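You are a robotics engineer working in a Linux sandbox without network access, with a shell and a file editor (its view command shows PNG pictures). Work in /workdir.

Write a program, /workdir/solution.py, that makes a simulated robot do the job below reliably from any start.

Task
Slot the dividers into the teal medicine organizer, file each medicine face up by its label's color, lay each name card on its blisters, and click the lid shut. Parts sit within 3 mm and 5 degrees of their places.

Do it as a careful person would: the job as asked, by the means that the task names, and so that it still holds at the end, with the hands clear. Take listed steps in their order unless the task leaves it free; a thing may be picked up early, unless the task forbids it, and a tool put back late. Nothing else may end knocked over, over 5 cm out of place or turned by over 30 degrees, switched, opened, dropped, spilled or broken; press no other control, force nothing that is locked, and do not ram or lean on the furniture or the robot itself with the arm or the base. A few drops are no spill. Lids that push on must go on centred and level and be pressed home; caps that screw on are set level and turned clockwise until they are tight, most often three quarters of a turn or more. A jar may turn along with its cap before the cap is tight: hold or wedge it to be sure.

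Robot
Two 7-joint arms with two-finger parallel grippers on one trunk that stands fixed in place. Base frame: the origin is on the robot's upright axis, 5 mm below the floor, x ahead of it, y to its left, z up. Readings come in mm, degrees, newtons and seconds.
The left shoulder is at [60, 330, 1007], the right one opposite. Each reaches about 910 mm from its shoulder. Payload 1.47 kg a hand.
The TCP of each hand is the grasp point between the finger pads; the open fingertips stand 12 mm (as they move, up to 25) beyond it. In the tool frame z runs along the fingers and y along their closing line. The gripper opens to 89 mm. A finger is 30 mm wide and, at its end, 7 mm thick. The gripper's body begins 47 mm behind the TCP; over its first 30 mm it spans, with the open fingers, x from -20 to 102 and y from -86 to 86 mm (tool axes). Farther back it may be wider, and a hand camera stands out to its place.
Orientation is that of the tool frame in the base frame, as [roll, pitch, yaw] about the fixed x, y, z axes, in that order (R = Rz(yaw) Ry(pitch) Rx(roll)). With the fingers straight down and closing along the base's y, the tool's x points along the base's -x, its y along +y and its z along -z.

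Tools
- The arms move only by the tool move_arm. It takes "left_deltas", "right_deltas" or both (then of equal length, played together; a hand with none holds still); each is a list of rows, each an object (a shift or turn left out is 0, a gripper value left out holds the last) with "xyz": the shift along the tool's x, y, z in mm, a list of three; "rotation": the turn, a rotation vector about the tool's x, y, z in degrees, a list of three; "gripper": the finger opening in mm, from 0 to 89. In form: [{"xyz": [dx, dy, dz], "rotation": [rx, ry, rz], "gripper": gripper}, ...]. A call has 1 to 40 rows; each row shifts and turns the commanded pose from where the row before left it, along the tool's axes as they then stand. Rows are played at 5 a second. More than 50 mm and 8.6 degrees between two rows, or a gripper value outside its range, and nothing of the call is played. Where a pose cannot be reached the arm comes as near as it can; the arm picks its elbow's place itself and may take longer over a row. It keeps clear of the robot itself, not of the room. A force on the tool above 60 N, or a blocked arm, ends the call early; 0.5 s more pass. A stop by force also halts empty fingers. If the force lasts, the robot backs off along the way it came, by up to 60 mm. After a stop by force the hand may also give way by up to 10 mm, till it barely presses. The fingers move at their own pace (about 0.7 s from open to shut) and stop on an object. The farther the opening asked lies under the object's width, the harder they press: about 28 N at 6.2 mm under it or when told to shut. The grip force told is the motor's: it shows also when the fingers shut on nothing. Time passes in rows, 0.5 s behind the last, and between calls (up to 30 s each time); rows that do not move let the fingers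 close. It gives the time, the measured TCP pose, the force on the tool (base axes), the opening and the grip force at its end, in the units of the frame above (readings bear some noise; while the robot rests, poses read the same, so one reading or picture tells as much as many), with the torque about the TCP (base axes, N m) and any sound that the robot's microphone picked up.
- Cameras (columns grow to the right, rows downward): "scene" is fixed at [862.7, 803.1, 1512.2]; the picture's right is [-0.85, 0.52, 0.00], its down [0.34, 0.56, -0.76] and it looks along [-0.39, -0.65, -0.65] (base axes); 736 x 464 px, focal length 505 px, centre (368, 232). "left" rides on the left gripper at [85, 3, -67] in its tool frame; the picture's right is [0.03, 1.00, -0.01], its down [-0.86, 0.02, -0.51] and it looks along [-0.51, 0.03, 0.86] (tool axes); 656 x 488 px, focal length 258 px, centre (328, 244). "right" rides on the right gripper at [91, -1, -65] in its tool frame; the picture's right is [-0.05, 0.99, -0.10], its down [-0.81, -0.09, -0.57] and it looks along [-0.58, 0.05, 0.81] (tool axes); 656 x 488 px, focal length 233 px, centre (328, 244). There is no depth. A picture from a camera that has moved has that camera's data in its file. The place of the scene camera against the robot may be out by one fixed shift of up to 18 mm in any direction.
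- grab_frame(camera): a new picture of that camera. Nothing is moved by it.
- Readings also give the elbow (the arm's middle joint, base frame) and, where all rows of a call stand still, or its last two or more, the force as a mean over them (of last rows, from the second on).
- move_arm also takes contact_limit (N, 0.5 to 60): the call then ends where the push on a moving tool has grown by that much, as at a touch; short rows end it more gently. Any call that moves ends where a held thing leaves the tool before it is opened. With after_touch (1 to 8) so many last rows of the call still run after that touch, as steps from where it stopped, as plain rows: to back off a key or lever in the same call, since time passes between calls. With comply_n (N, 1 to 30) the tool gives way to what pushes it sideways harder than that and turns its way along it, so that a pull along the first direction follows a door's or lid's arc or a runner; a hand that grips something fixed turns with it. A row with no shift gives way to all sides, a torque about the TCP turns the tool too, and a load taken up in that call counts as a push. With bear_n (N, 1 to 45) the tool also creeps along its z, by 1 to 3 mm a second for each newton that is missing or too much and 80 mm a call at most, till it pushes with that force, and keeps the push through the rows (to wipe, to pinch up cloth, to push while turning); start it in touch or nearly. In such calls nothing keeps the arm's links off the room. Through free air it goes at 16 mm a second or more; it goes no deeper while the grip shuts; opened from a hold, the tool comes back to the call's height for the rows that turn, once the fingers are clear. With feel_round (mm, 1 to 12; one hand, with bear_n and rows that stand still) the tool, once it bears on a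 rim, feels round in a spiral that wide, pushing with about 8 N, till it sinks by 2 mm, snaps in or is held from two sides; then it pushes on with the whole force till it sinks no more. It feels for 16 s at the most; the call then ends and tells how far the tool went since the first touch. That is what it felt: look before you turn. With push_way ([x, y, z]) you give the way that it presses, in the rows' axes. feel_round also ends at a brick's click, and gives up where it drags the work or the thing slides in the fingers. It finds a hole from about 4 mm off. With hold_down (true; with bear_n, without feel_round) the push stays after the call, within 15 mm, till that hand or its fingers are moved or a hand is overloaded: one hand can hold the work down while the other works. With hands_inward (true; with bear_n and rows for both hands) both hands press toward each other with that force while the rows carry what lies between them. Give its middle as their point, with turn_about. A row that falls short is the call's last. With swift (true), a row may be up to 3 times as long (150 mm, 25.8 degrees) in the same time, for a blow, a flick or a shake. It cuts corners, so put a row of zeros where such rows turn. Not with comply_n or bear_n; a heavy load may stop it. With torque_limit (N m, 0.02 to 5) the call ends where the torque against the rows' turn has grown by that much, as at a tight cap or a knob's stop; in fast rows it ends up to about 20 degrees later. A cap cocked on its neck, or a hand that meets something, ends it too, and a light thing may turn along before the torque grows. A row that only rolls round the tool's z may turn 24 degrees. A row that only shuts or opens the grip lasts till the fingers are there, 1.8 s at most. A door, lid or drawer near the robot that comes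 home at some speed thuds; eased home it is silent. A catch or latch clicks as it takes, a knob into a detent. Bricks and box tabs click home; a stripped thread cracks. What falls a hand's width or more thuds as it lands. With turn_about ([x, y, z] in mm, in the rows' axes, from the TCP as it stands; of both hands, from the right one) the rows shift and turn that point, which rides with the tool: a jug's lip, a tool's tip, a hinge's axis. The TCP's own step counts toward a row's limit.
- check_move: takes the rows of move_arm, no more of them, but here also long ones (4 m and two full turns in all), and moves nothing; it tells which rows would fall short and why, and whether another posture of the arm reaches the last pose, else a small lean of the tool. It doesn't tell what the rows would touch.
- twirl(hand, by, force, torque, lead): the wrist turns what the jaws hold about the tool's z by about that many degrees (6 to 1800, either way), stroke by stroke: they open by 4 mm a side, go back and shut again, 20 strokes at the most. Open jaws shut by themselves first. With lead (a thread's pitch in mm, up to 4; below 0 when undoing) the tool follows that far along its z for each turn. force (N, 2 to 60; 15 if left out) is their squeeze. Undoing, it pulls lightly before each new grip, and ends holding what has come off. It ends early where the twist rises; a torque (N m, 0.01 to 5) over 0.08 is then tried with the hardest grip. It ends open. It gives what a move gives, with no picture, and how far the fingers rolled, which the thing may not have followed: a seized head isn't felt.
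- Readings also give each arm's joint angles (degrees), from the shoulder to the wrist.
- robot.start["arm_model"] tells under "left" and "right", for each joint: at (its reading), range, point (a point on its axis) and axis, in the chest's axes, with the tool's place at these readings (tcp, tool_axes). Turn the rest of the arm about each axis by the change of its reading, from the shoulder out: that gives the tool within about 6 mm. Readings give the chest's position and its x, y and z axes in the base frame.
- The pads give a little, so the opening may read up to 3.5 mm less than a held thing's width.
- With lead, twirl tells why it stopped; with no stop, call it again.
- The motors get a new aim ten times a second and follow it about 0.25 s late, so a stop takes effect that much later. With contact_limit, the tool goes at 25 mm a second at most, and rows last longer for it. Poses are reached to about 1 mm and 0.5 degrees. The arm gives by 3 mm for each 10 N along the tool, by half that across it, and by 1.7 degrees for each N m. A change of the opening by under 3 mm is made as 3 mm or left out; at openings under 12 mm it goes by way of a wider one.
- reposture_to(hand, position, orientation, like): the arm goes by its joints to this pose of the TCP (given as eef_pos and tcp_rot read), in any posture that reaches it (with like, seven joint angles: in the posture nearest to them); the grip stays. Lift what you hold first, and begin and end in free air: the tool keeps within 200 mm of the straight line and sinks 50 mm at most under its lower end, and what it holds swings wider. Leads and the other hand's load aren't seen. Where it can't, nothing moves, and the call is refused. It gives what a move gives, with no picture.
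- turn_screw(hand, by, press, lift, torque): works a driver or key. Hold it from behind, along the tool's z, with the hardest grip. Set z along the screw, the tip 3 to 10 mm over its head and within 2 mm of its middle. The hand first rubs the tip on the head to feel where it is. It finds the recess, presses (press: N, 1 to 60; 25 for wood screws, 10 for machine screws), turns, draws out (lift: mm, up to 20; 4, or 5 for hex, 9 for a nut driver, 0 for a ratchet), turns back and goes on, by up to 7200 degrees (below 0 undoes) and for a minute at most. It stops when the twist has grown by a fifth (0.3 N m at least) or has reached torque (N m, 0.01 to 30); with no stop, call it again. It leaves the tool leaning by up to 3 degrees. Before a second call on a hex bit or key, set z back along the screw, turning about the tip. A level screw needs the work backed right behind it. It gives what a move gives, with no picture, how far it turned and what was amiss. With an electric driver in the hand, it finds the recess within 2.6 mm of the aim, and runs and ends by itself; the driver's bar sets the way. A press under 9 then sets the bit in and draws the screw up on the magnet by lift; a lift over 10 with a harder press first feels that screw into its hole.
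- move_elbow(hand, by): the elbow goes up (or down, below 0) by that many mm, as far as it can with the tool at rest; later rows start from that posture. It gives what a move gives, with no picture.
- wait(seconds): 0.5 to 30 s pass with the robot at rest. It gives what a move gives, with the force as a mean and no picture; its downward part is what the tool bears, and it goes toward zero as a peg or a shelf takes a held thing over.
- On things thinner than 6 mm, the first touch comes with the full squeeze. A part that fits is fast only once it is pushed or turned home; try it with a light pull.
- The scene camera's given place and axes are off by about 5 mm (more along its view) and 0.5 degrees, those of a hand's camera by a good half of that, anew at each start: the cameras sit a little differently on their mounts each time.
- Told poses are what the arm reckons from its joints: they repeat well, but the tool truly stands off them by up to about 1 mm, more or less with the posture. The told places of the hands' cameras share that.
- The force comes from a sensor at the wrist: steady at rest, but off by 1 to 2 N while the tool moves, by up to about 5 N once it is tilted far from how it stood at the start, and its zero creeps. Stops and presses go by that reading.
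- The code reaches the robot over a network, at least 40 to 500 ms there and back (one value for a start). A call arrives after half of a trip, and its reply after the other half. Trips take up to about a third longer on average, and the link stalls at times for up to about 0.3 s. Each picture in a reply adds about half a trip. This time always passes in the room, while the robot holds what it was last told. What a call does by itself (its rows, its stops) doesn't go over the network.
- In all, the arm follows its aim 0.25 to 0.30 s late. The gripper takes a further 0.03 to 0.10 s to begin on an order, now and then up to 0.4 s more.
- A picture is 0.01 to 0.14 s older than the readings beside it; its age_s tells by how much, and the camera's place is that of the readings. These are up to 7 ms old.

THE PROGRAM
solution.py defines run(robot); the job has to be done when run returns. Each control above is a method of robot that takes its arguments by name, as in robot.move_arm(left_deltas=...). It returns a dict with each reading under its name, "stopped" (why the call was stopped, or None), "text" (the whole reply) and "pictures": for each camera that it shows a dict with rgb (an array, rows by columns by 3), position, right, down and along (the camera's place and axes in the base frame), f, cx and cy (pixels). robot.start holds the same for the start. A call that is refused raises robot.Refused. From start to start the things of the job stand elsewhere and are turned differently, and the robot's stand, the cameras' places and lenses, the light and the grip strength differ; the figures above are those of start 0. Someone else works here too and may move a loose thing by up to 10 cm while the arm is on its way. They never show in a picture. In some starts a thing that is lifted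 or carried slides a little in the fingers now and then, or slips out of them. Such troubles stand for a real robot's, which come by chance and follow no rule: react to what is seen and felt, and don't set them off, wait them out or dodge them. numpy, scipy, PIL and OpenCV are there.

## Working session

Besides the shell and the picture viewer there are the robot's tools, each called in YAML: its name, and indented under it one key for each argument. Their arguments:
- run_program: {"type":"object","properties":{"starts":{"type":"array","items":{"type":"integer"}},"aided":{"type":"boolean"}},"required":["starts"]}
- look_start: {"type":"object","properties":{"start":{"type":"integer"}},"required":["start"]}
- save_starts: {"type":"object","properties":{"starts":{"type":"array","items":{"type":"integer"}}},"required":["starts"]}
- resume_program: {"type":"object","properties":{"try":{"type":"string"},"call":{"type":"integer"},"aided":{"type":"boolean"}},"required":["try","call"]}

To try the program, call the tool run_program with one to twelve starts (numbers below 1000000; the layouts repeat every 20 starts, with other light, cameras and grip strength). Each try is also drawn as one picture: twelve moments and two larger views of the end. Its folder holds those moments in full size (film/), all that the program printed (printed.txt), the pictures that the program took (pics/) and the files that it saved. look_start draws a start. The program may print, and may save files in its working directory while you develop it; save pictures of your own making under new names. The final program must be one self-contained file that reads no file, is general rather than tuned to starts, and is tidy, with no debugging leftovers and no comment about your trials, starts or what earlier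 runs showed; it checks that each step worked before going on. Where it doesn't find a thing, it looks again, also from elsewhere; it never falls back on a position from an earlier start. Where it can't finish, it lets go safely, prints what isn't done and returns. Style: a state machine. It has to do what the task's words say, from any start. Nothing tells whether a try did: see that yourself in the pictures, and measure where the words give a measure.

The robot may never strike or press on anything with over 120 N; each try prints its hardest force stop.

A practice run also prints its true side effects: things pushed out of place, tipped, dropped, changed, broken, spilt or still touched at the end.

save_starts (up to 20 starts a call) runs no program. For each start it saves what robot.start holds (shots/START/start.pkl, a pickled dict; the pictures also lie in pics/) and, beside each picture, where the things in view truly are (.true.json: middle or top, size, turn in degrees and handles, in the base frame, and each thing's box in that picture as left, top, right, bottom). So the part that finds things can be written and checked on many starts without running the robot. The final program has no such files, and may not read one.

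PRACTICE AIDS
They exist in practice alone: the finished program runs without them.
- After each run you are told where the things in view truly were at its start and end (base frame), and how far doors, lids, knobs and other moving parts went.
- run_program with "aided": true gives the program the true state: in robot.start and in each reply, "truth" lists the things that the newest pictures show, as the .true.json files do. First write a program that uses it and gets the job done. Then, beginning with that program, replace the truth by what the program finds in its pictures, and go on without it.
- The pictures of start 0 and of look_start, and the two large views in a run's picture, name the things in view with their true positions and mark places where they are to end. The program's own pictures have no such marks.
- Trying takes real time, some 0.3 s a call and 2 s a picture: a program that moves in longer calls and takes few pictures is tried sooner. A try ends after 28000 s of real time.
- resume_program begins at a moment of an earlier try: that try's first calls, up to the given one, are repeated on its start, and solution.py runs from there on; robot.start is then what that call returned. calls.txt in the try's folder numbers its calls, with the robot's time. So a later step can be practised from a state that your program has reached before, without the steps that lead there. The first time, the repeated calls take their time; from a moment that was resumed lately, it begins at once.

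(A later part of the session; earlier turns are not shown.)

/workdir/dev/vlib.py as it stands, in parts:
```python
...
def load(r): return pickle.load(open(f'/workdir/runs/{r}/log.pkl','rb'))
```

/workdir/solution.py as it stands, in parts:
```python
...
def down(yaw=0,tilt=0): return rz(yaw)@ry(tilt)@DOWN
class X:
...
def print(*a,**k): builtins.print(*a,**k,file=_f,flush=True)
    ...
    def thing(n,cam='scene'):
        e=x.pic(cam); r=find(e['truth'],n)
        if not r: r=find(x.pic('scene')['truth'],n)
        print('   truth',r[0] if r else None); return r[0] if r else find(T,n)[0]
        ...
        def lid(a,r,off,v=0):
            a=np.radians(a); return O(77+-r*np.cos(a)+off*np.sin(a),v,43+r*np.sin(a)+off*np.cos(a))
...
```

```bash
mkdir -p /workdir/dev/src && cd /workdir/dev/src && cat > a_geometry.py <<'E'
"""Fill the teal medicine organizer: dividers, medicines, name cards, then the lid.

Lengths are in mm, angles in degrees, forces in N; a pose is a 4 x 4 matrix.
The organizer's own frame lies on the counter under its middle, with x toward
the hinge and y along the rows of compartments.
"""
import enum
import itertools
from dataclasses import dataclass, field

import cv2
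import numpy as np
from numpy.linalg import inv, norm
from scipy import ndimage
from scipy.optimize import least_squares
from scipy.spatial.transform import Rotation


# --------------------------------------------------------------------------
# Geometry
# --------------------------------------------------------------------------

def shift(x=0.0, y=0.0, z=0.0):
    pose = np.eye(4)
    pose[:3, 3] = x, y, z
    return pose


def turn(axis, degrees):
    i, j = {"x": (1, 2), "y": (2, 0), "z": (0, 1)}[axis]
    cos, sin = np.cos(np.radians(degrees)), np.sin(np.radians(degrees))
    pose = np.eye(4)
    pose[i, i], pose[i, j], pose[j, i], pose[j, j] = cos, -sin, sin, cos
    return pose


def spin(vector):
    """The turn that a rotation vector in degrees stands for."""
    pose = np.eye(4)
    pose[:3, :3] = cv2.Rodrigues(np.radians(np.asarray(vector, float)))[0]
    return pose


def spin_of(pose):
    return Rotation.from_matrix(pose[:3, :3]).as_rotvec(degrees=True)


def level(x, y, z, yaw):
    return shift(x, y, z) @ turn("z", yaw)


def heading(pose):
    return np.degrees(np.arctan2(pose[1, 0], pose[0, 0]))


def moved(pose, points):
    return np.asarray(points, float) @ pose[:3, :3].T + pose[:3, 3]


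def apart(first, second):
    return norm(first[:3, 3] - second[:3, 3])


def wrap(angle, period=360.0):
    return (angle + period / 2) % period - period / 2


def unit(vectors):
    return vectors / (norm(vectors, axis=-1, keepdims=True) + 1e-9)


def block(xs, ys, zs):
    """A cuboid, as the matrix that maps the cube from -1 to 1 onto it."""
    spans = np.array([xs, ys, zs], float)
    return shift(*spans.mean(axis=1)) @ np.diag([*np.ptp(spans, axis=1) / 2, 1])


def clearance(movers, obstacles, enough=25.0):
    """The least gap between two sets of cuboids, by their separating axes."""
    movers = movers.reshape(-1, 4, 4)
    offsets = obstacles[None, :, :3, 3] - movers[:, None, :3, 3]
    radii = [norm(blocks[:, :3, :3], axis=(1, 2)) for blocks in (movers, obstacles)]
    i, j = np.nonzero(norm(offsets, axis=-1) - radii[0][:, None] - radii[1] < enough)
    ours, theirs = movers[i, :3, :3].swapaxes(1, 2), obstacles[j, :3, :3].swapaxes(1, 2)
    edges = np.concatenate([ours, theirs], axis=1)
    crosses = np.cross(ours[:, :, None], theirs[:, None]).reshape(-1, 9, 3)
    axes = unit(np.concatenate([edges, crosses], axis=1))
    gaps = (np.abs(axes @ offsets[i, j][:, :, None])[..., 0]
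            - np.abs(axes @ edges.swapaxes(1, 2)).sum(axis=-1))
    return gaps.max(axis=1).min(initial=enough)


E
cat > b_parts.py <<'E'
# --------------------------------------------------------------------------
# The things of the job, and the gripper
# --------------------------------------------------------------------------

@dataclass(frozen=True)
class Kind:
    """A sort of thing. Its frame is at its middle; it is gripped across its y."""
    name: str
    size: tuple
    bites: tuple        # how far the fingertips may go below its top, best first
    gentle: float = 0   # the grip force that is enough for it, if it is delicate
    round: bool = False

    @property
    def block(self):
        return np.diag([*np.divide(self.size, 2), 1])

    @property
    def spins(self):
        """Turns about its upright axis that leave its shape as it is."""
        return range(0, 360, 15 if self.round else 180)


DIVIDER = Kind("divider", (69, 2, 36), (16,))
CARTON = Kind("carton", (54, 32, 24), (16, 9), gentle=3.0)
TUB = Kind("tub", (38, 38, 32), (18, 10), round=True)
POT = Kind("pot", (35, 35, 24.4), (16, 9), round=True)
BUNDLE = Kind("blister bundle", (48, 32, 21), (15, 10), gentle=3.0)
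CARD = Kind("name card", (50, 38, 1.5), (8, 5), gentle=1.2)

MEDICINES = {"red": CARTON, "purple": TUB, "yellow": POT,
             "blue": BUNDLE, "green": BUNDLE, "pink": BUNDLE}

HALF_DEPTH, HALF_WIDTH, RIM, WALL = 75.5, 115.0, 42.0, 2.0
ROWS, COLUMNS, SLOTS = (-37.25, 37.25), (-76.0, 0.0, 76.0), (-38.0, 38.0)
HINGE = shift(77, 0, 43)
LID_LENGTH = 156.0

ORGANIZER = np.array(
    [block((x - WALL / 2, x + WALL / 2), (-HALF_WIDTH, HALF_WIDTH), (0, RIM))
     for x in (WALL / 2 - HALF_DEPTH, 0, HALF_DEPTH - WALL / 2)]
    + [block((-HALF_DEPTH, HALF_DEPTH), (s * HALF_WIDTH, s * (HALF_WIDTH - WALL)), (0, RIM))
       for s in (-1, 1)])
DOWN = turn("y", 180)


def lid_frame(angle):
    """In the organizer's frame: x from the hinge to the lid's edge, z to its inside."""
    return HINGE @ turn("y", angle - 180)


def fingertip(opening):
    """How far the fingertips stand beyond the tool's point."""
    return np.interp(opening, (0, 10, 20, 35, 50, 70, 89), (25, 25.5, 25.5, 24.9, 23.3, 19, 12.6))


def gripper_blocks(opening):
    gap, tip = opening / 2, fingertip(opening)
    knuckle = np.array([0, np.interp(opening, (0, 40, 89), (51, 69, 86)),
                        np.interp(opening, (0, 40, 89), (-36, -45, -70))])
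    link = knuckle - (0, gap + 14, tip - 38)
    finger = np.array([
        block((-15, 15), (gap, gap + 7), (tip - 37, tip)),
        block((-9, 9), (gap + 7, gap + 15), (tip - 45, tip - 8)),
        shift(*knuckle) @ turn("x", np.degrees(np.arctan2(link[2], link[1])))
        @ block((-8, 8), (-norm(link), 0), (-14, 0)),
        block((-8, 8), (40, knuckle[1]), (knuckle[2] - 30, knuckle[2]))])
    body = [block((-22, 30), (-52, 52), (-80, -45)),
            block((-38, 38), (-52, 52), (-150, -80)),
            block((-42, 42), (-42, 42), (-290, -150)),
            block((-56, -32), (-16, 16), (-115, -77)),
            block((74, 114), (-16, 16), (-95, -60)),
            block((37, 90), (-13, 13), (-125, -85))]
    return np.concatenate([finger, turn("z", 180) @ finger, body])


@dataclass(eq=False)
class Thing:
    kind: Kind
    colour: str
    pose: np.ndarray


@dataclass(eq=False)
class Errand:
    """One thing to be brought to its seat, a pose in the organizer's frame."""
    kind: Kind
    colour: str
    seat: np.ndarray
    stage: int
    done: bool = False
    tries: int = 0

    def __str__(self):
        return f"{self.colour} {self.kind.name}"


@dataclass
class Scene:
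    """What is known of the counter: the organizer, its lid, the loose things, the errands."""
    box: np.ndarray = None
    lid: float = 120.0
    things: list = field(default_factory=list)
    errands: list = field(default_factory=list)

    @property
    def counter(self):
        return self.box[2, 3]

    def contents(self, but=None):
        """The organizer's walls and what has been put between them, in its frame."""
        filed = [e.seat @ e.kind.block for e in self.errands if e.done and e is not but]
        return np.array([*ORGANIZER, *filed])

    def obstacles(self, but=None, lid=True):
        fixed = [*self.contents(but), block((-900, 900), (-900, 900), (-50, -2))]
        if lid:
            fixed.append(lid_frame(self.lid)
                         @ block((0, LID_LENGTH + 8), (-HALF_WIDTH - 3, HALF_WIDTH + 3), (-4, 4)))
        loose = [t.pose @ t.kind.block for t in self.things if t is not but]
        return np.array([*(self.box @ np.array(fixed)), *loose])


E
cat > c_arm.py <<'E'
# --------------------------------------------------------------------------
# The arms
# --------------------------------------------------------------------------

class Setback(Exception):
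    """A step did not work; the job goes on from what is then seen."""


class Arm:
    """One arm with its gripper. Every move starts from the measured pose."""

    UPPER, FORE, HAND, OFFSET = 297.7, 351.2, 247.0, 76.0
    REACH = 644.0       # of the wrist from the shoulder
    DEAD_ZONE = 12.0    # of the last joint, to either side of the camera facing the shoulder

    def __init__(self, robot, name):
        self.robot, self.name = robot, name
        self.side = 1 if name == "left" else -1
        self.shoulder = np.add(robot.start["chest position"],
                               robot.start["arm_model"][name]["point"][0])
        self.read(robot.start)

    def read(self, reply):
        self.reply = reply
        self.pose = shift(*reply[self.name + "_eef_pos"])
        self.pose[:3, :3] = Rotation.from_euler(
            "xyz", reply[self.name + "_tcp_rot"], degrees=True).as_matrix()
        self.opening = reply[self.name + "_opening"]
        self.squeeze = reply[self.name + "_gripper_force"]

    def posture(self, pose):
        """With the elbow up: the wrist's distance, and the last joint's turn from 0 to 360."""
        along = pose[:3, 2]
        flange = pose[:3, 3] - self.HAND * along - self.shoulder
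        forearm = unit(flange * (1, 1, 0))
        for _ in range(3):
            outward = unit(forearm - (forearm @ along) * along)
            wrist = flange - self.OFFSET * outward
            reach = norm(wrist)
            bend = (reach ** 2 + self.FORE ** 2 - self.UPPER ** 2) / (2 * reach * self.FORE)
            slope = np.arcsin(wrist[2] / reach) - np.arccos(min(bend, 1)) - np.radians(12.75)
            forearm = np.cos(slope) * unit(wrist * (1, 1, 0)) + (0, 0, np.sin(slope))
        x, y, _ = -outward @ pose[:3, :3]
        return reach, self.side * np.degrees(np.arctan2(y, x)) % 360

    def strain(self, pose):
        """A cost that grows toward the arm's limits and is infinite beyond them."""
        reach, twist = self.posture(pose)
        margin = min(twist, 360 - twist)
        if not 165 < reach < self.REACH or margin < self.DEAD_ZONE:
            return np.inf
        return (max(0, reach - 615) / 8) ** 2 + (max(0, 215 - reach) / 15) ** 2 \
            + (max(0, 30 - margin) / 5) ** 2

    def azimuth(self, point):
        return np.degrees(np.arctan2(point[1] - self.shoulder[1], point[0] - self.shoulder[0]))

    def pose_at(self, stance):
        """A stance is the tool's point, its twist against the shoulder and its lean."""
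        yaw = self.azimuth(stance) + self.side * stance[3]
        return shift(*stance[:3]) @ spin((*stance[4:], 0)) @ turn("z", yaw) @ DOWN

    def stance_of(self, pose, twist=None):
        axis = np.cross((0, 0, -1), pose[:3, 2])
        lean = unit(axis) * np.degrees(np.arctan2(norm(axis), -pose[2, 2]))
        twist = self.posture(pose)[1] if twist is None else twist
        yaw = heading(spin(-lean) @ pose @ DOWN)
        twist += wrap(self.side * (yaw - self.azimuth(pose[:3, 3])) - twist)
        return np.array([*pose[:3, 3], twist, *lean[:2]])

    @property
    def stance(self):
        return self.stance_of(self.pose, self.reply[self.name + "_joint angles"][6] + 180)

    def play(self, rows, **options):
        """Plays rows; tells why they were stopped, if they were."""
        for first in range(0, len(rows), 40):
            self.read(self.robot.move_arm(**{self.name + "_deltas": rows[first:first + 40]},
                                          **options))
            if self.reply["stopped"]:
                break
        return self.reply["stopped"]

    def follow(self, path, opening=None, step=48.0, rest=0, **options):
        rows, here = [], self.pose
        for pose in path:
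            way, rotation = pose[:3, 3] - here[:3, 3], spin_of(inv(here) @ pose)
            count = int(max(norm(way) / step, norm(rotation) / 8.4)) + 1
            for i in range(count):
                axes = (here @ spin(rotation * i / count))[:3, :3]
                rows.append({"xyz": (way @ axes / count).tolist(),
                             "rotation": (rotation / count).tolist()})
            here = pose
        if opening is not None:
            rows[0]["gripper"] = float(opening)
        return self.play(rows + [{"xyz": [0, 0, 0]}] * rest, **options)

    def grip(self, *openings):
        self.play([{"gripper": float(opening)} for opening in openings] + [{"xyz": [0, 0, 0]}])


E
cat > d_planner.py <<'E'
# --------------------------------------------------------------------------
# Planning
# --------------------------------------------------------------------------

STANDOFF = 62.0     # how far before a thing or a seat the hand stops to look


@dataclass
class Plan:
    """How a thing is taken and set down. hold is the tool's pose in the thing's frame."""
    cost: float
    arm: Arm
    hold: np.ndarray
    opening: float
    pick_spin: float
    seat_spin: float

    def pick(self, pose):
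        return pose @ turn("z", self.pick_spin) @ self.hold

    def place(self, seat):
        return seat @ turn("z", self.seat_spin) @ self.hold


def backed_off(tool, distance=STANDOFF):
    return tool @ shift(z=-distance)


def raised(tool, distance=STANDOFF):
    return shift(z=distance) @ tool


def release_opening(kind):
    return 14.0 if kind is DIVIDER else kind.size[1] + 3.5


def holds(kind):
    """Ways to hold a kind, leaning about the closing line, each with its cost."""
    for (rank, bite), lean in itertools.product(enumerate(kind.bites), range(-40, 41, 5)):
        pivot = min(bite / 2 + 2, bite - 0.75) if kind is not CARD else bite - 0.75
        hold = (shift(z=kind.size[2] / 2 - bite + pivot) @ turn("y", lean) @ DOWN
                @ shift(z=pivot - fingertip(kind.size[1])))
        yield 5 * rank + abs(lean) / 5 + (lean / 15) ** 2, hold


def crowding(gap, ample):
    """The cost of passing something with so small a gap."""
    return np.inf if gap < 0.2 else 30 * max(0, 1 - gap / ample) ** 2


def exposure(arm, tool, scene):
    """The cost of a low camera beyond the work, where things are not measured."""
    camera = moved(inv(scene.box) @ tool, (110, 0, -60))
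    beyond = camera[0] - max(HALF_DEPTH, moved(inv(scene.box), tool[:3, 3])[0] + 20)
    return max(0, beyond) / 20 * np.clip((150 - camera[2]) / 60, 0, 2)


def best_pick(arm, thing, hold, scene, obstacles, shunned):
    best = np.inf, 0, 0
    for angle in thing.kind.spins:
        tool = thing.pose @ turn("z", angle) @ hold
        way = np.array([backed_off(tool, d) for d in np.linspace(0, STANDOFF, 4)])
        cost = max(arm.strain(way[0]), arm.strain(way[-1])) + exposure(arm, tool, scene)
        cost += sum(25 for other in shunned
                    if apart(tool, other) < 15 and norm(spin_of(inv(tool) @ other)) < 18)
        for rank, margin in enumerate((18, 12, 7)):
            if cost + rank < best[0]:
                opening = thing.kind.size[1] + margin
                gap = clearance(way[:, None] @ gripper_blocks(opening), obstacles)
                best = min(best, (cost + rank + crowding(gap, 7), angle, opening))
    return best


def best_place(arm, kind, seat, hold, obstacles):
    best = np.inf, 0
    gripper = gripper_blocks(release_opening(kind))
    for angle in kind.spins:
        tool = seat @ turn("z", angle) @ hold
        way = np.array([raised(tool, d) for d in np.linspace(0, STANDOFF, 4)])
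        cost = max(arm.strain(way[0]), arm.strain(way[-1]))
        if kind is CARD and angle:
            cost += 6
        if cost < best[0]:
            best = min(best, (cost + crowding(clearance(way[:, None] @ gripper, obstacles), 5), angle))
    return best


def plan_transfer(arms, thing, seat, scene, shunned=()):
    """The best way for one hand to take a thing to a seat, or None."""
    obstacles = scene.obstacles(but=thing)
    best = None
    for (cost, hold), arm in itertools.product(sorted(holds(thing.kind), key=lambda h: h[0]), arms):
        bound = best.cost if best else np.inf
        if cost >= bound:
            break
        place_cost, seat_spin = best_place(arm, thing.kind, seat, hold, obstacles)
        if cost + place_cost < bound:
            pick_cost, pick_spin, opening = best_pick(arm, thing, hold, scene, obstacles, shunned)
            cost += place_cost + pick_cost + norm(thing.pose[:3, 3] - arm.shoulder) / 100
            if cost < bound:
                best = Plan(cost, arm, hold, opening, pick_spin, seat_spin)
    return best


def plan_route(arm, target, movers, scene, obstacles):
    """Poses that take the hand to the target, round the lid and the last joint's dead zone."""
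    ends = arm.stance, arm.stance_of(target)
    wanted = min(8, *(clearance(pose @ movers, obstacles) - 1 for pose in (arm.pose, target)))

    def detours(stance):
        outward = np.sign(moved(inv(scene.box), stance[:3])[1])
        for x, y, z in ((0, 0, 0), (0, 0, 30), (-60, 0, 0), (0, 60, 0), (-70, 60, 30),
                        (-130, 20, 0), (-30, 0, 120), (-200, 40, 20), (-60, 110, 60)):
            yield np.array([*scene.box[:3, :3] @ (x, outward * y, z), 0, 0, 0])

    best = -np.inf, None
    for leave, arrive in sorted(itertools.product(*map(detours, ends)),
                                key=lambda pair: norm(pair[0]) + norm(pair[1])):
        corners = ends[0], ends[0] + leave, ends[1] + arrive, ends[1]
        path = []
        for a, b in zip(corners, corners[1:]):
            yaw = arm.azimuth(b) - arm.azimuth(a) + arm.side * (b[3] - a[3])
            count = int(np.ceil(max(norm(b[:3] - a[:3]) / 44, norm((yaw, *(b - a)[4:])) / 7.2)))
            path += [arm.pose_at(stance) for stance in np.linspace(a, b, count + 1)[1:]]
        path = path or [target]
        if all(160 < arm.posture(pose)[0] < arm.REACH + 2 for pose in path):
            gap = clearance(np.array(path)[:, None] @ movers, obstacles)
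            if gap >= wanted:
                return path
            best = max(best, (gap, path), key=lambda option: option[0])
    if best[0] < 1:
        raise Setback(f"the {arm.name} hand finds no clear way")
    return best[1]


E
cd /workdir && cat > dev/build.py <<'E'
import sys,glob
def source(parts):
    return ''.join(open(f).read() for f in sorted(glob.glob('/workdir/dev/src/*.py')) if f.split('/')[-1][0] in parts)
def module(parts='abcdefgh'):
    import types
    m=types.ModuleType('sol'); sys.modules['sol']=m
    s=source(parts); open('/tmp/sol_%s.py'%parts,'w').write(s)
    exec(compile(s,'/tmp/sol_%s.py'%parts,'exec'),m.__dict__); return m
if __name__=='__main__':
    s=source(sys.argv[1]).rstrip()+'\n'
    for f in sys.argv[2:]: s+='\n\n'+open(f).read()
    compile(s,'s','exec'); open('/workdir/solution.py','w').write(s); print(s.count('\n'),'lines')
E
cat > dev/truth.py <<'E'
NAMES={'white divider':(DIVIDER,'white'),'cold and cough carton':(CARTON,'red'),'antacid tub':(TUB,'purple'),'lip gel pot':(POT,'yellow'),
 'blue blister bundle':(BUNDLE,'blue'),'green blister bundle':(BUNDLE,'green'),'pink blister bundle':(BUNDLE,'pink'),
 'cramp relief card':(CARD,'blue'),'gas relief card':(CARD,'green'),'allergy relief card':(CARD,'pink')}
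TRUE_CELLS={'pink':(0,0),'green':(0,1),'blue':(0,2),'yellow':(1,0),'purple':(1,1),'red':(1,2)}
def true_box(truth):
    for t in truth:
        if t['name']=='teal medicine organizer': return level(*t['centre'][:2],(t['centre'][2]+sum(t['foot_top_z']))/3-21,t['yaw']+90)
def true_things(truth):
    out=[]
    for t in truth:
        if t['name'] in NAMES:
            k,c=NAMES[t['name']]
            th=Thing(k,c,level(*t['centre'][:2],(t['centre'][2]+sum(t['foot_top_z']))/3,0 if k.round else t['yaw']+(90 if k is DIVIDER else 0))); th.tilt=t['tilt']; out.append(th)
    return out
def true_errands():
    E=[Errand(DIVIDER,'white',shift(x,y,WALL+18),0) for x in ROWS[::-1] for y in SLOTS[::-1]]
    for c,k in MEDICINES.items():
        r,col=TRUE_CELLS[c]; E.append(Errand(k,c,level(ROWS[r],COLUMNS[col],WALL+k.size[2]/2,-90),1))
    for c,k in MEDICINES.items():
        r,col=TRUE_CELLS[c]
        if k is BUNDLE: E.append(Errand(CARD,c,level(ROWS[r],COLUMNS[col],WALL+21+.75,-90),2))
    return E
E
cat > dev/t_plan.py <<'E'
import sys,pickle,json,time,types; sys.path.insert(0,'dev')
import build; m=build.module('abcd'); globals().update({k:v for k,v in m.__dict__.items() if k[0]!='_'}); exec(open('dev/truth.py').read())
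for s in (map(int,sys.argv[1:]) if sys.argv[1:] else range(20)):
    rob=types.SimpleNamespace(start=pickle.load(open(f'shots/{s}/start.pkl','rb')))
    T=json.load(open(f'shots/{s}/pics/000_scene.true.json'))['things']
    arms=[Arm(rob,'left'),Arm(rob,'right')]; sc=Scene(true_box(T),122,true_things(T),true_errands())
    t0=time.time(); out=[]
    for e in sc.errands:
        th=min((t for t in sc.things if t.kind is e.kind and t.colour==e.colour),key=lambda t:apart(t.pose,sc.box))
        p=plan_transfer(arms,th,sc.box@e.seat,sc)
        if p is None: out.append('%s%s NONE'%(e.kind.name[:3],e.colour[0]))
        else:
            lean=np.degrees(np.arcsin(p.hold[0,2])); ob=sc.obstacles(th)
            g=clearance(p.pick(th.pose)@gripper_blocks(p.opening),ob)
            a=p.arm; a.pose=backed_off(p.pick(th.pose)); a.reply=dict(a.reply); a.reply[a.name+'_joint angles']=[0]*6+[a.posture(a.pose)[1]-180]
            try: n=len(plan_route(a,raised(p.place(sc.box@e.seat)),np.array([*gripper_blocks(e.kind.size[1]),inv(p.hold)@e.kind.block]),sc,ob))
            except Setback: n=-1
            if abs(lean)>6 or g<3 or n<0 or n>38 or (a.name=='left')!=(e.stage==1): out.append('%s%s %s c%.0f l%.0f g%.1f n%d'%(e.kind.name[:3],e.colour[0],p.arm.name[0],p.cost,lean,g,n))
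        sc.things.remove(th); e.done=True
    print(s,'%.1fs'%(time.time()-t0),' | '.join(out))
E
python3 dev/t_plan.py
```

```text
0 1.2s divw l c11 l-20 g17.1 n7 | divw r c12 l-20 g6.2 n7 | divw l c7 l0 g8.6 n19 | divw l c7 l0 g25.0 n19 | carr NONE | namb r c38 l-20 g8.1 n14 | namg r c43 l20 g8.1 n9
1 1.2s divw r c10 l15 g6.0 n7 | carr NONE | namb r c33 l-10 g9.5 n28
2 1.4s carr NONE | blip l c22 l20 g5.1 n34 | namg NONE
3 1.0s divw l c7 l0 g6.0 n24 | carr NONE
4 1.0s carr NONE
5 1.1s divw l c9 l5 g6.1 n25 | divw l c7 l0 g6.1 n25 | carr NONE | namb r c33 l-10 g10.8 n28 | namg l c34 l10 g8.2 n30
6 1.5s carr NONE | tubp l c7 l0 g8.3 n40
7 1.3s carr NONE
8 1.1s carr NONE | blig l c12 l10 g7.1 n8
9 1.1s carr NONE
10 2.2s carr NONE | poty l c16 l15 g8.8 n41
11 1.7s carr NONE
12 1.2s divw l c8 l0 g8.6 n26 | carr NONE
13 1.3s carr NONE
14 1.1s divw l c8 l0 g6.1 n24 | carr NONE
15 1.4s carr NONE
16 2.1s carr NONE | poty l c14 l10 g9.7 n35
17 1.2s divw l c6 l0 g25.0 n22 | divw l c6 l0 g21.6 n22 | carr NONE
18 1.3s carr NONE
19 1.5s carr NONE | namg r c42 l25 g4.8 n27
```

```bash
cd /workdir && python3 - <<'E'
import re
p='dev/src/d_planner.py'; s=open(p).read()
old=s[s.index('def holds(kind):'):s.index('def crowding')]
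new='''def holds(kind):
    """Ways to hold a kind, leaning about the closing line, with their costs; cheapest first."""
    options = []
    offsets = (0,) if kind.round else (0, -9, 9)
    for (rank, bite), lean, offset in itertools.product(enumerate(kind.bites),
                                                        range(-40, 41, 5), offsets):
        pivot = min(bite - 1, 10)
        hold = (shift(offset, 0, kind.size[2] / 2 - bite + pivot) @ turn("y", lean) @ DOWN
                @ shift(z=pivot - fingertip(kind.size[1])))
        options.append((5 * rank + abs(lean) / 5 + (lean / 15) ** 2 + abs(offset) / 2, hold))
    return sorted(options, key=lambda option: option[0])


'''
s=s.replace(old,new).replace("sorted(holds(thing.kind), key=lambda h: h[0])","holds(thing.kind)")
open(p,'w').write(s)
p='dev/t_plan.py'; s=open(p).read()
s=s.replace("        p=plan_transfer(arms,th,sc.box@e.seat,sc)\n","""        p=plan_transfer(arms,th,sc.box@e.seat,sc)
        if e.kind is not DIVIDER and not e.kind.round:
            q=plan_transfer(arms,th,sc.box@e.seat@turn('z',90),sc)
            if e.kind is CARD: out.append('%.0f/%.0f'%(p.cost if p else 999,q.cost if q else 999))
            if p is None or q and q.cost<p.cost-8: p=q; e.seat=e.seat@turn('z',90)
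""")
open(p,'w').write(s)
E
python3 dev/t_plan.py
```

```text
0 3.0s divw l c11 l-20 g17.1 n7 | divw r c12 l-20 g6.2 n7 | divw l c7 l0 g8.6 n19 | divw l c7 l0 g25.0 n19 | carr l c13 l-20 g6.5 n8 | 38/999 | namb r c38 l-20 g8.1 n14 | 43/999 | namg r c43 l20 g8.1 n9 | 31/999
1 3.3s divw r c10 l15 g6.0 n7 | carr l c12 l-20 g7.1 n21 | 33/999 | namb r c33 l-10 g9.4 n28 | 31/999 | 31/999
2 4.9s carr l c9 l10 g9.2 n45 | blip l c23 l-30 g7.3 n37 | 30/999 | 50/999 | namg r c50 l25 g4.2 n29 | 31/999
3 3.0s divw l c7 l0 g6.0 n24 | carr l c10 l10 g9.2 n47 | 31/999 | 30/999 | 30/999
4 3.4s carr l c17 l25 g6.2 n40 | 29/999 | 29/999 | 29/999
5 3.0s divw l c9 l5 g6.1 n25 | divw l c7 l0 g6.1 n25 | carr l c10 l15 g8.1 n43 | 33/999 | namb r c33 l-10 g10.8 n28 | 34/999 | namg l c34 l10 g8.2 n30 | 31/999
6 3.5s carr l c12 l-20 g7.1 n15 | tubp l c7 l0 g8.3 n40 | 30/999 | 30/999 | 30/999
7 3.0s carr l c5 l0 g8.7 n47 | 29/999 | 29/999 | 29/999
8 3.0s blig l c12 l10 g7.1 n8 | 30/999 | 30/999 | 30/999
9 2.9s carr r c7 l0 g11.0 n3 | 29/999 | 29/999 | 29/999
10 4.0s poty l c16 l15 g8.8 n41 | 29/999 | 30/999 | 29/999
11 3.6s 29/999 | 30/999 | 29/999
12 3.6s divw l c8 l0 g8.6 n26 | carr l c27 l-20 g3.2 n25 | 31/999 | 31/999 | 31/999
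13 3.3s 31/999 | 31/999 | 31/999
14 3.0s divw l c8 l0 g6.1 n24 | carr l c14 l-20 g6.5 n2 | 31/999 | 31/999 | 30/999
15 3.5s 29/999 | 30/999 | 29/999
16 4.2s carr l c11 l-20 g7.1 n5 | poty l c14 l10 g9.7 n35 | 30/999 | 32/999 | 30/999
17 3.0s divw l c6 l0 g25.0 n22 | divw l c6 l0 g21.6 n22 | carr l c14 l-20 g7.1 n5 | 29/999 | 30/999 | 29/999
18 3.4s carr l c11 l10 g9.2 n41 | 29/999 | 30/999 | 30/999
19 3.7s carr l c5 l0 g11.7 n39 | 30/999 | 42/999 | namg r c42 l25 g4.7 n27 | 30/999
```

```bash
cd /workdir/dev && cat > src/h_job.py <<'E'
# --------------------------------------------------------------------------
# The job, as a state machine
# --------------------------------------------------------------------------

class State(enum.Enum):
    """Each value names the method of Job that does the step and gives the next state."""
    SURVEY = "survey"
    CHOOSE = "choose"
    APPROACH = "approach"
    GRASP = "grasp"
    CARRY = "carry"
    PLACE = "place"
    CHECK = "check"
    SWING_LID = "swing_lid"
    LATCH = "latch"
    RECOVER = "recover"
    RETIRE = "retire"
    END = "end"


class Job:
    MAX_TRIES = 2

    def __init__(self, robot):
        self.robot = robot
        self.arms = [Arm(robot, "left"), Arm(robot, "right")]
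        self.eyes = {arm: Eye(robot, arm) for arm in self.arms}
        self.scene = Scene()
        self.arm = self.errand = self.thing = self.plan = None
        self.holding = self.latched = False
        self.shunned = []

    def run(self):
        state = State.SURVEY
        while state is not State.END:
            try:
                state = getattr(self, state.value)()
            except (Setback, self.robot.Refused) as setback:
                print(f"{state.value}: {setback}")
                state = {State.RETIRE: State.END, State.RECOVER: State.RETIRE, State.SWING_LID: State.RETIRE, State.LATCH: State.RETIRE,
                         State.SURVEY: State.RETIRE}.get(state, State.RECOVER)

    # ---- moving and looking

    def travel(self, target, opening=None):
        """Takes the working hand through free air to the target."""
        arm = self.arm
        movers = [*gripper_blocks(arm.opening)]
        if opening is not None:
            movers += [*gripper_blocks(opening)]
        if self.holding:
            movers.append(inv(self.plan.hold) @ self.thing.kind.block)
        obstacles = self.scene.obstacles(but=self.thing if self.holding else None)
        path = plan_route(arm, target, np.array(movers), self.scene, obstacles)
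        stopped = arm.follow(path, opening, rest=1)
        if stopped or apart(arm.pose, target) > 10:
            raise Setback(stopped or f"the {arm.name} hand fell short")

    def park(self, arm):
        target = arm.pose_at(np.array([*arm.shoulder[:2] + (240, 210 * arm.side),
                                       self.scene.counter + 260, np.clip(arm.stance[3], 60, 300), 0, 0]))
        if apart(arm.pose, target) > 30:
            self.arm = arm
            self.travel(target)

    def use(self, arm):
        for other in self.arms:
            if other is not arm:
                self.park(other)
        self.arm = arm

    def look(self):
        return self.eyes[self.arm].look()

    def vantage(self, arm, point, distance, twist):
        """A pose whose fingers point at the point, leaning no more than the reach asks for."""
        obstacles, gripper = self.scene.obstacles(), gripper_blocks(89)
        axis = turn("z", arm.azimuth(point) - 90)[:2, 0]
        for lean, extra in itertools.product(range(0, 50, 5), (0, 40, 80)):
            pose = backed_off(arm.pose_at(np.array([*point, twist, *axis * lean])), distance + extra)
            if arm.strain(pose) < 4 and clearance(pose @ gripper, obstacles) > 15:
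                return pose
        return None

    # ---- states

    def survey(self):
        scene = self.scene
        scene.box = find_box([eye.first for eye in self.eyes.values()])
        views = []
        for arm in self.arms:
            self.use(arm)
            spots = [(20, 0, 150, 45), (30, 230 * arm.side, 190, 45), (60, 330 * arm.side, 190, 100)]
            for x, y, distance, twist in spots:
                self.travel(self.vantage(arm, moved(scene.box, (x, y, 0)), distance, twist), 89)
                views.append(self.look())
        scene.box = find_box(views)
        scene.things = true_things(views[-1].truth)
        scene.errands = true_errands()
        scene.lid = 122
        return State.CHOOSE

    def choose(self):
        scene = self.scene
        waiting = [e for e in scene.errands if not e.done and e.tries < self.MAX_TRIES]
        if not waiting:
            return State.SWING_LID
        options = []
        for errand in waiting:
            things = [t for t in scene.things if (t.kind, t.colour) == (errand.kind, errand.colour)]
            if errand.stage != waiting[0].stage or errand.kind is DIVIDER and options:
                continue
            quarters = (0, 90) if errand.kind is CARTON else (0,)
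            for thing, quarter in itertools.product(things, quarters):
                seat = errand.seat @ turn("z", quarter)
                plan = plan_transfer(self.arms, thing, scene.box @ seat, scene, self.shunned)
                if plan:
                    options.append((plan, errand, thing, seat))
        if not options:
            waiting[0].tries += 1
            return State.CHOOSE
        self.plan, self.errand, self.thing, self.errand.seat = min(
            options, key=lambda o: o[0].cost + 20 * (o[0].arm is not self.arm))
        return State.APPROACH

    def approach(self):
        plan, thing = self.plan, self.thing
        self.use(plan.arm)
        expected = thing.pose
        self.travel(backed_off(plan.pick(expected)), plan.opening)
        pose = fit_thing(self.look(), thing.kind, thing.colour, expected, self.scene)
        if pose is None:
            raise Setback(f"the {self.errand} is not where it was")
        thing.pose = pose
        if apart(pose, expected) > 6 or abs(heading(inv(expected) @ pose)) > 8:
            return State.CHOOSE
        return State.GRASP

    def grasp(self):
        arm, kind = self.arm, self.thing.kind
        tool = self.plan.pick(self.thing.pose)
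        if arm.follow([backed_off(tool, STANDOFF - 15), tool], step=5, contact_limit=4):
            self.shunned.append(tool)
            raise Setback(f"the hand met something on its way to the {self.errand}")
        width = kind.size[1]
        if kind.gentle:
            for opening in np.arange(width - 0.3, width - 2.5, -0.2):
                arm.grip(opening + 4, opening)
                if arm.squeeze >= kind.gentle:
                    break
        else:
            arm.grip(max(0, width - 2))
        if arm.squeeze < 1 or abs(arm.opening - width) > (1.2 if kind is DIVIDER else 3):
            raise Setback(f"the fingers missed the {self.errand}")
        self.holding = True
        stopped = arm.follow([backed_off(arm.pose, 5), backed_off(arm.pose, 15), backed_off(arm.pose)], step=25)
        if stopped:
            raise Setback(stopped)
        return State.CARRY

    def carry(self):
        scene = self.scene
        tool = self.plan.place(scene.box @ self.errand.seat)
        self.travel(raised(tool))
        scene.box = fit_box(self.look(), scene)
        if apart(self.plan.place(scene.box @ self.errand.seat), tool) > 6:
            return State.CARRY
        return State.PLACE

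    def place(self):
        arm, kind = self.arm, self.thing.kind
        tool = self.plan.place(self.scene.box @ self.errand.seat)
        arm.follow([raised(tool, 45)], step=10)
        arm.follow([raised(tool, 42), tool], step=5, contact_limit=7 if kind is DIVIDER else 4)
        if arm.pose[2, 3] - tool[2, 3] > 3:
            self.look()
            arm.follow([raised(arm.pose, 30)], step=10)
            self.errand.tries += 0.5
            if self.errand.tries < 2:
                return State.CARRY
            raise Setback(f"the {self.errand} did not go down to its seat")
        arm.grip(release_opening(kind))
        self.holding = False
        self.scene.things.remove(self.thing)
        self.errand.done = True
        arm.follow([raised(arm.pose, d) for d in (4, 12, 26, STANDOFF)], rest=1)
        return State.CHECK

    def check(self):
        self.look()
        return State.CHOOSE

    def recover(self):
        arm = self.arm
        self.errand.tries += 1
        self.look()
        arm.grip(min(89, self.thing.kind.size[1] + 6))
        self.holding = False
        arm.follow([raised(arm.pose, max(0, self.scene.counter + 130 - arm.pose[2, 3]))], step=15)
        arm.grip(89)
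        view = self.look()
        self.scene.box = fit_box(view, self.scene)
        self.scene.things = [t for t in true_things(view.truth) if t.tilt < 10
                             and (np.abs(moved(inv(self.scene.box), t.pose[:3, 3])[:2]) > (HALF_DEPTH, HALF_WIDTH)).any()]
        return State.CHOOSE

    def swing_lid(self):
        scene = self.scene
        arm, poses = plan_swing(self.arms, scene)
        self.use(arm)
        self.travel(poses[0], 80)
        scene.box = fit_box(self.look(), scene)
        arm, poses = plan_swing([arm], scene)
        self.travel(poses[0])
        for path, opening in ((poses[1:3], 80), (poses[3:4], 24), (poses[4:], 24)):
            stopped = arm.follow(path, opening, step=5, contact_limit=6)
            self.look()
            if stopped:
                raise Setback(stopped)
        arm.follow([backed_off(arm.pose, 45)], step=6)
        scene.lid = 3
        return State.LATCH

    def latch(self):
        scene, arm = self.scene, self.arm
        def pressing():
            return arm.pose_at(np.array([*moved(scene.box, (-64, 0, 44 + fingertip(0))), twist, 0, 0]))
        twist = np.clip(arm.stance[3], 40, 320)
        self.travel(raised(pressing(), 80), 0)
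        scene.box = fit_box(self.look(), scene)
        arm.follow([raised(pressing(), 25)])
        arm.follow([raised(pressing(), -3)], step=2, contact_limit=3)
        for force in (15, 25, 35, 45):
            arm.play([{"xyz": [0, 0, 0]}] * 6, bear_n=force)
            if "click" in arm.reply["text"]:
                break
        arm.follow([raised(arm.pose, 30)], step=10)
        arm.follow([raised(pressing(), 12), raised(pressing(), -4)], step=2, contact_limit=3)
        self.latched = arm.pose[2, 3] - pressing()[2, 3] < 3
        arm.follow([raised(arm.pose, 100)], rest=1)
        self.look()
        return State.RETIRE

    def retire(self):
        for arm in self.arms:
            self.park(arm)
        undone = [str(e) for e in self.scene.errands if not e.done] + ["lid"] * (not self.latched)
        print("Not done: " + ", ".join(undone) if undone else "The organizer is filled and shut.")
        return State.END


def run(robot):
    Job(robot).run()
E
cat >> src/d_planner.py <<'E'
def plan_swing(arms, scene):
    """An arm and its poses for taking the lid's edge between the fingers and leading it down.

    The poses are: over the edge, astride it, with the lid nearly upright, the same with
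    the fingers narrowed to a loose cage, and from there along the lid's arc.
    """
    def pose(angle, opening, across, side, lean, slack=3.0):
        edge = moved(lid_frame(angle), (LID_LENGTH, across, 0))
        return (scene.box @ shift(*edge) @ turn("y", -lean) @ turn("z", -90 * side) @ DOWN
                @ shift(0, side * (slack - opening / 2), 17 - fingertip(opening)))

    best = np.inf, None, None
    upright = min(scene.lid, 104)
    for arm, across, side, lean in itertools.product(arms, (-85, -45, 45, 85), (-1, 1), range(0, 30, 5)):
        astride = pose(scene.lid, 80, across, side, lean, slack=13)
        poses = [backed_off(astride, 36), astride, pose(upright, 80, across, side, lean),
                 pose(upright, 24, across, side, lean)]
        poses += [pose(angle, 24, across, side, np.interp(angle, (15, 85), (35, lean)),
                       np.interp(angle, (60, 100), (18, 3)))
                  for angle in np.linspace(upright, 14, 16)[1:]]
        cost = max(map(arm.strain, poses)) + lean + abs(across) / 40 \
            + abs(arm.posture(astride)[1] - arm.stance[3]) / 90 + apart(arm.pose, astride) / 200
        if cost < best[0]:
            best = cost, arm, poses
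    if best[1] is None:
        raise Setback("the lid's edge is out of reach")
    return best[1:]


E
cat > aided.py <<'E'
import types
class Eye:
    def __init__(s,robot,arm): s.robot=robot; s.arm=arm; s.first=types.SimpleNamespace(truth=robot.start['truth'])
    def look(s): return types.SimpleNamespace(truth=s.robot.grab_frame(camera=s.arm.name)['truth'])
def find_box(views): return true_box(views[-1].truth)
def fit_box(view,scene):
    b=true_box(view.truth); return scene.box if b is None else b
def fit_thing(view,kind,colour,guess,scene):
    c=[t for t in true_things(view.truth) if t.kind is kind and t.colour==colour and t.tilt<10 and (np.abs(moved(inv(scene.box), t.pose[:3, 3])[:2]) > (HALF_DEPTH, HALF_WIDTH)).any()]
    if not c: return None
    p=min(c,key=lambda t:apart(t.pose,guess)).pose
    scene.box=fit_box(view,scene)
    return level(*p[:3,3],heading(guess)+wrap(heading(p)-heading(guess),180))
_survey=Job.survey
def survey(s):
    r=_survey(s); s.scene.things=true_things(s.robot.start['truth']); return r
Job.survey=survey
E
cat > logged.py <<'E'
import pickle, builtins, copy, traceback, time as _time
class Logged:
    def __init__(s,r):
        s.r=r; s.start=r.start; s.Refused=r.Refused; s.f=open('log.txt','w'); s.n=0; s.pics=[]; s.job=None; s.state=''
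    def w(s,*a): builtins.print(*a,file=s.f,flush=True)
    def move_arm(s,**k):
        s.n+=1; l=s.r.move_arm(**k); h='left' if 'left_deltas' in k else 'right'; rows=k[h+'_deltas']
        f=lambda v:' '.join('%.1f'%x for x in v)
        s.w('%3d %5.1f %s n%-2d'%(s.n,l['time_s'],h[0],len(rows)),f(l[h+'_eef_pos']),'|',f(l[h+'_tcp_rot']),'| F',f(l[h+'_force']),'| g',f([r['gripper'] for r in rows if 'gripper' in r]),'o',l[h+'_opening'],l[h+'_gripper_force'],'j3 %.0f tw %.0f'%(l[h+'_joint angles'][2],l[h+'_joint angles'][6]+180),' '.join('%s=%s'%(a[:4],b) for a,b in k.items() if 'deltas' not in a),'STOP '+l['stopped'][:50] if l['stopped'] else '')
        for ln in l['text'].split('\n'):
            if not ln.startswith(('time_s','left_','right_','chest','truth','stopped in')) and 'joints allow' not in ln: s.w('      TEXT',ln[:200])
        return l
    def __getattr__(s,name):
        def call(**k):
            s.n+=1; l=getattr(s.r,name)(**k); s.w('%3d'%s.n,name,str(k)[:80],l.get('stopped')); return l
        return call
    def grab_frame(s,camera):
        s.n+=1; l=s.r.grab_frame(camera=camera); j=s.job
        s.pics.append(dict(n=s.n,cam=camera,state=s.state,truth=l.get('truth'),opening=j.arm.opening if j.arm else 89,tool=j.arm.pose if j.arm else None,holding=j.holding,hold=j.plan.hold if j.plan else None,
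            errand=j.scene.errands.index(j.errand) if j.errand else None,thing=j.thing.pose if j.thing else None,box=j.scene.box,lid=j.scene.lid,
            things=[(t.kind.name,t.colour,t.pose) for t in j.scene.things],errands=[(e.kind.name,e.colour,e.seat,e.done) for e in j.scene.errands]))
        s.w('%3d pic'%s.n,camera); return l
def run(robot):
    global print
    L=Logged(robot); job=L.job=Job(L)
    def print(*a): L.w('PRINT',*a); builtins.print(L.n,*a)
    for st in State:
        if hasattr(job,st.value):
            def wrapped(f=getattr(job,st.value),name=st.value):
                L.state=name; t=_time.process_time()
                if name!='choose': L.w('--',name,job.errand if name=='approach' else '', 'cost %.0f lean %.0f'%(job.plan.cost,np.degrees(np.arcsin(job.plan.hold[0,2]))) if name=='approach' else '')
                return f()
            setattr(job,st.value,wrapped)
    for a in job.arms:
        def follow(path,*x,a=a,f=a.follow,**k):
            r=f(path,*x,**k); L.w('      err',np.round((inv(path[-1])@a.pose)[:3,3],1),np.round(spin_of(inv(path[-1])@a.pose),1)); return r
        a.follow=follow
    try: job.run()
    except Exception: print(traceback.format_exc()[-600:])
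    finally:
        pickle.dump(dict(pics=L.pics,start={k:v for k,v in robot.start.items() if k!='pictures'}),open('log.pkl','wb'))
E
cd .. && python3 dev/build.py abcdh dev/truth.py dev/aided.py dev/logged.py
```

```text
823 lines
```

run_program:
  starts: [0,2,9]
  aided: true

```text
start 0: the program ran to its end; ended at 466 s after 253 calls; force stops 0; side effects: none; picture: runs/007_start0/film.png
truly, at the start (base frame, mm): teal medicine organizer middle [544.0, 198.0, 846.0], turned -99.0 degrees; white divider middle [505.0, 38.0, 843.0], turned 126.0 degrees; white divider middle [534.0, -9.0, 848.0], turned 126.0 degrees; white divider middle [553.0, -35.0, 848.0], turned 126.0 degrees; white divider middle [571.0, -61.0, 848.0], turned 126.0 degrees; cold and cough carton middle [491.0, 491.0, 837.0], turned 44.0 degrees; antacid tub middle [550.0, 478.0, 841.0], turned -92.0 degrees; lip gel pot middle [611.0, 391.0, 837.0], turned -134.0 degrees; blue blister bundle middle [461.0, 562.0, 836.0], turned 87.0 degrees; cramp relief card middle [665.0, -134.0, 840.0], turned -92.0 degrees; green blister bundle middle [556.0, 554.0, 836.0], turned -50.0 degrees; gas relief card middle [672.0, 30.0, 840.0], turned -92.0 degrees; pink blister bundle middle [499.0, 379.0, 836.0], turned 179.0 degrees; allergy relief card middle [669.0, -52.0, 840.0], turned -92.0 degrees; teal medicine organizer lid middle [664.0, 179.0, 936.0], turned to 122.0 degrees (shut 0.0, open 122.0); divider holder middle [543.0, -22.0, 833.0], turned -54.0 degrees
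truly, at the end (base frame, mm): teal medicine organizer middle [541.0, 198.0, 846.0], turned -99.0 degrees; white divider middle [584.0, 230.0, 847.0], turned 81.0 degrees; white divider middle [572.0, 156.0, 847.0], turned 81.0 degrees; white divider middle [512.0, 242.0, 847.0], turned -99.0 degrees; white divider middle [499.0, 167.0, 847.0], turned -99.0 degrees; cold and cough carton middle [591.0, 268.0, 841.0], turned -9.0 degrees; antacid tub middle [579.0, 193.0, 845.0], turned -176.0 degrees; lip gel pot middle [566.0, 118.0, 841.0], turned -48.0 degrees; blue blister bundle middle [517.0, 279.0, 840.0], turned -99.0 degrees; cramp relief card middle [516.0, 278.0, 851.0], turned -99.0 degrees; green blister bundle middle [504.0, 205.0, 840.0], turned -99.0 degrees; gas relief card middle [504.0, 205.0, 851.0], turned -99.0 degrees; pink blister bundle middle [491.0, 129.0, 840.0], turned -102.0 degrees; allergy relief card middle [493.0, 130.0, 851.0], turned 81.0 degrees
truly, parts that move: teal medicine organizer lid turns from 0 (shut) to 122 (open) degrees: 122 at the start, -0 to 122 on the way, -0 at the end; scale tare button slides from 0 (shut) to 2 (open) mm: -0 at the start, -0 to -0 on the way, -0 at the end; print key slides from 0 (shut) to 2 (open) mm: -0 at the start, -0 to -0 on the way, -0 at the end; next name key slides from 0 (shut) to 2 (open) mm: -0 at the start, -0 to -0 on the way, -0 at the end
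47 grasp: stopped in row 4 (left hand): the held thing left the tool; the commanded pose is now the measured one
122 place: the pink blister bundle did not go down to its seat
253 Not done: pink blister bundle

start 2: the program ran to its end; ended at 515 s after 219 calls; force stops 0; side effects: none; picture: runs/007_start2/film.png
truly, at the start (base frame, mm): teal medicine organizer middle [475.0, 122.0, 842.0], turned -83.0 degrees; white divider middle [462.0, -45.0, 844.0], turned 89.0 degrees; white divider middle [461.0, -77.0, 844.0], turned 89.0 degrees; white divider middle [461.0, -109.0, 844.0], turned 89.0 degrees; white divider middle [464.0, -163.0, 839.0], turned 93.0 degrees; cold and cough carton middle [594.0, 310.0, 833.0], turned -50.0 degrees; antacid tub middle [524.0, 379.0, 837.0], turned -127.0 degrees; lip gel pot middle [431.0, 325.0, 833.0], turned -109.0 degrees; blue blister bundle middle [449.0, 452.0, 831.0], turned -35.0 degrees; cramp relief card middle [601.0, -146.0, 835.0], turned -90.0 degrees; green blister bundle middle [654.0, 490.0, 831.0], turned 179.0 degrees; gas relief card middle [601.0, 13.0, 835.0], turned -90.0 degrees; pink blister bundle middle [509.0, 286.0, 831.0], turned 46.0 degrees; allergy relief card middle [601.0, -66.0, 835.0], turned -90.0 degrees; teal medicine organizer lid middle [595.0, 137.0, 932.0], turned to 122.0 degrees (shut 0.0, open 122.0); divider holder middle [461.0, -93.0, 828.0], turned -91.0 degrees
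truly, at the end (base frame, mm): teal medicine organizer middle [476.0, 123.0, 842.0], turned -84.0 degrees; white divider middle [444.0, 81.0, 843.0], turned 96.0 degrees; white divider middle [435.0, 156.0, 843.0], turned 96.0 degrees; white divider middle [516.0, 90.0, 843.0], turned -84.0 degrees; white divider middle [508.0, 164.0, 843.0], turned -84.0 degrees; cold and cough carton middle [504.0, 203.0, 837.0], turned 7.0 degrees; antacid tub middle [512.0, 127.0, 841.0], turned -121.0 degrees; lip gel pot middle [522.0, 52.0, 837.0], turned -12.0 degrees; blue blister bundle middle [430.0, 195.0, 835.0], turned -84.0 degrees; cramp relief card middle [430.0, 195.0, 847.0], turned -83.0 degrees; green blister bundle middle [440.0, 118.0, 835.0], turned 96.0 degrees; gas relief card middle [438.0, 119.0, 847.0], turned 97.0 degrees; pink blister bundle middle [447.0, 43.0, 835.0], turned -83.0 degrees; allergy relief card middle [446.0, 45.0, 847.0], turned 96.0 degrees
truly, parts that move: teal medicine organizer lid turns from 0 (shut) to 122 (open) degrees: 122 at the start, -0 to 122 on the way, -0 at the end; scale tare button slides from 0 (shut) to 2 (open) mm: -0 at the start, -0 to -0 on the way, -0 at the end; thermometer key slides from 0 (shut) to 1 (open) mm: -0 at the start, -0 to -0 on the way, -0 at the end; left drawer slides from 0 (shut) to 340 (open) mm: 0 at the start, 0 to 0 on the way, 0 at the end; print key slides from 0 (shut) to 2 (open) mm: -0 at the start, -0 to -0 on the way, -0 at the end; next name key slides from 0 (shut) to 2 (open) mm: -0 at the start, -0 to -0 on the way, -0 at the end; printer power key slides from 0 (shut) to 2 (open) mm: -0 at the start, -0 to -0 on the way, -0 at the end
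219 The organizer is filled and shut.

start 9: the program ran to its end; ended at 427 s after 223 calls; force stops 0; side effects: none; picture: runs/007_start9/film.png
truly, at the start (base frame, mm): teal medicine organizer middle [430.0, -10.0, 844.0], turned -87.0 degrees; white divider middle [384.0, -173.0, 846.0], turned 98.0 degrees; white divider middle [389.0, -205.0, 846.0], turned 98.0 degrees; white divider middle [393.0, -236.0, 846.0], turned 98.0 degrees; white divider middle [398.0, -268.0, 846.0], turned 98.0 degrees; cold and cough carton middle [477.0, 166.0, 835.0], turned -10.0 degrees; antacid tub middle [376.0, 195.0, 839.0], turned -144.0 degrees; lip gel pot middle [362.0, 307.0, 835.0], turned -78.0 degrees; blue blister bundle middle [551.0, 355.0, 834.0], turned 73.0 degrees; cramp relief card middle [529.0, -345.0, 838.0], turned -85.0 degrees; green blister bundle middle [376.0, 373.0, 834.0], turned -109.0 degrees; gas relief card middle [516.0, -192.0, 838.0], turned -85.0 degrees; pink blister bundle middle [474.0, 242.0, 834.0], turned 90.0 degrees; allergy relief card middle [523.0, -268.0, 838.0], turned -85.0 degrees; teal medicine organizer lid middle [551.0, -5.0, 934.0], turned to 122.0 degrees (shut 0.0, open 122.0); divider holder middle [391.0, -221.0, 831.0], turned -82.0 degrees
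truly, at the end (base frame, mm): teal medicine organizer middle [426.0, -9.0, 844.0], turned -87.0 degrees; white divider middle [466.0, -45.0, 845.0], turned -87.0 degrees; white divider middle [393.0, -48.0, 845.0], turned -87.0 degrees; white divider middle [389.0, 27.0, 845.0], turned -87.0 degrees; white divider middle [462.0, 31.0, 845.0], turned -87.0 degrees; cold and cough carton middle [460.0, 69.0, 839.0], turned 3.0 degrees; antacid tub middle [464.0, -8.0, 843.0], turned -111.0 degrees; lip gel pot middle [467.0, -84.0, 839.0], turned -60.0 degrees; blue blister bundle middle [385.0, 64.0, 838.0], turned -87.0 degrees; cramp relief card middle [386.0, 63.0, 849.0], turned -87.0 degrees; green blister bundle middle [391.0, -12.0, 838.0], turned 93.0 degrees; gas relief card middle [389.0, -11.0, 849.0], turned -87.0 degrees; pink blister bundle middle [394.0, -87.0, 838.0], turned -87.0 degrees; allergy relief card middle [393.0, -87.0, 849.0], turned -87.0 degrees; softgel blister middle [604.0, -606.0, 827.0], turned -33.0 degrees; divider holder middle [391.0, -221.0, 831.0], turned -82.0 degrees
truly, parts that move: teal medicine organizer lid turns from 0 (shut) to 122 (open) degrees: 122 at the start, -0 to 122 on the way, -0 at the end; scale tare button slides from 0 (shut) to 2 (open) mm: -0 at the start, -0 to -0 on the way, -0 at the end; left drawer slides from 0 (shut) to 340 (open) mm: 0 at the start, 0 to 0 on the way, 0 at the end; print key slides from 0 (shut) to 2 (open) mm: -0 at the start, -0 to -0 on the way, -0 at the end; next name key slides from 0 (shut) to 2 (open) mm: -0 at the start, -0 to -0 on the way, -0 at the end
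223 The organizer is filled and shut.
```

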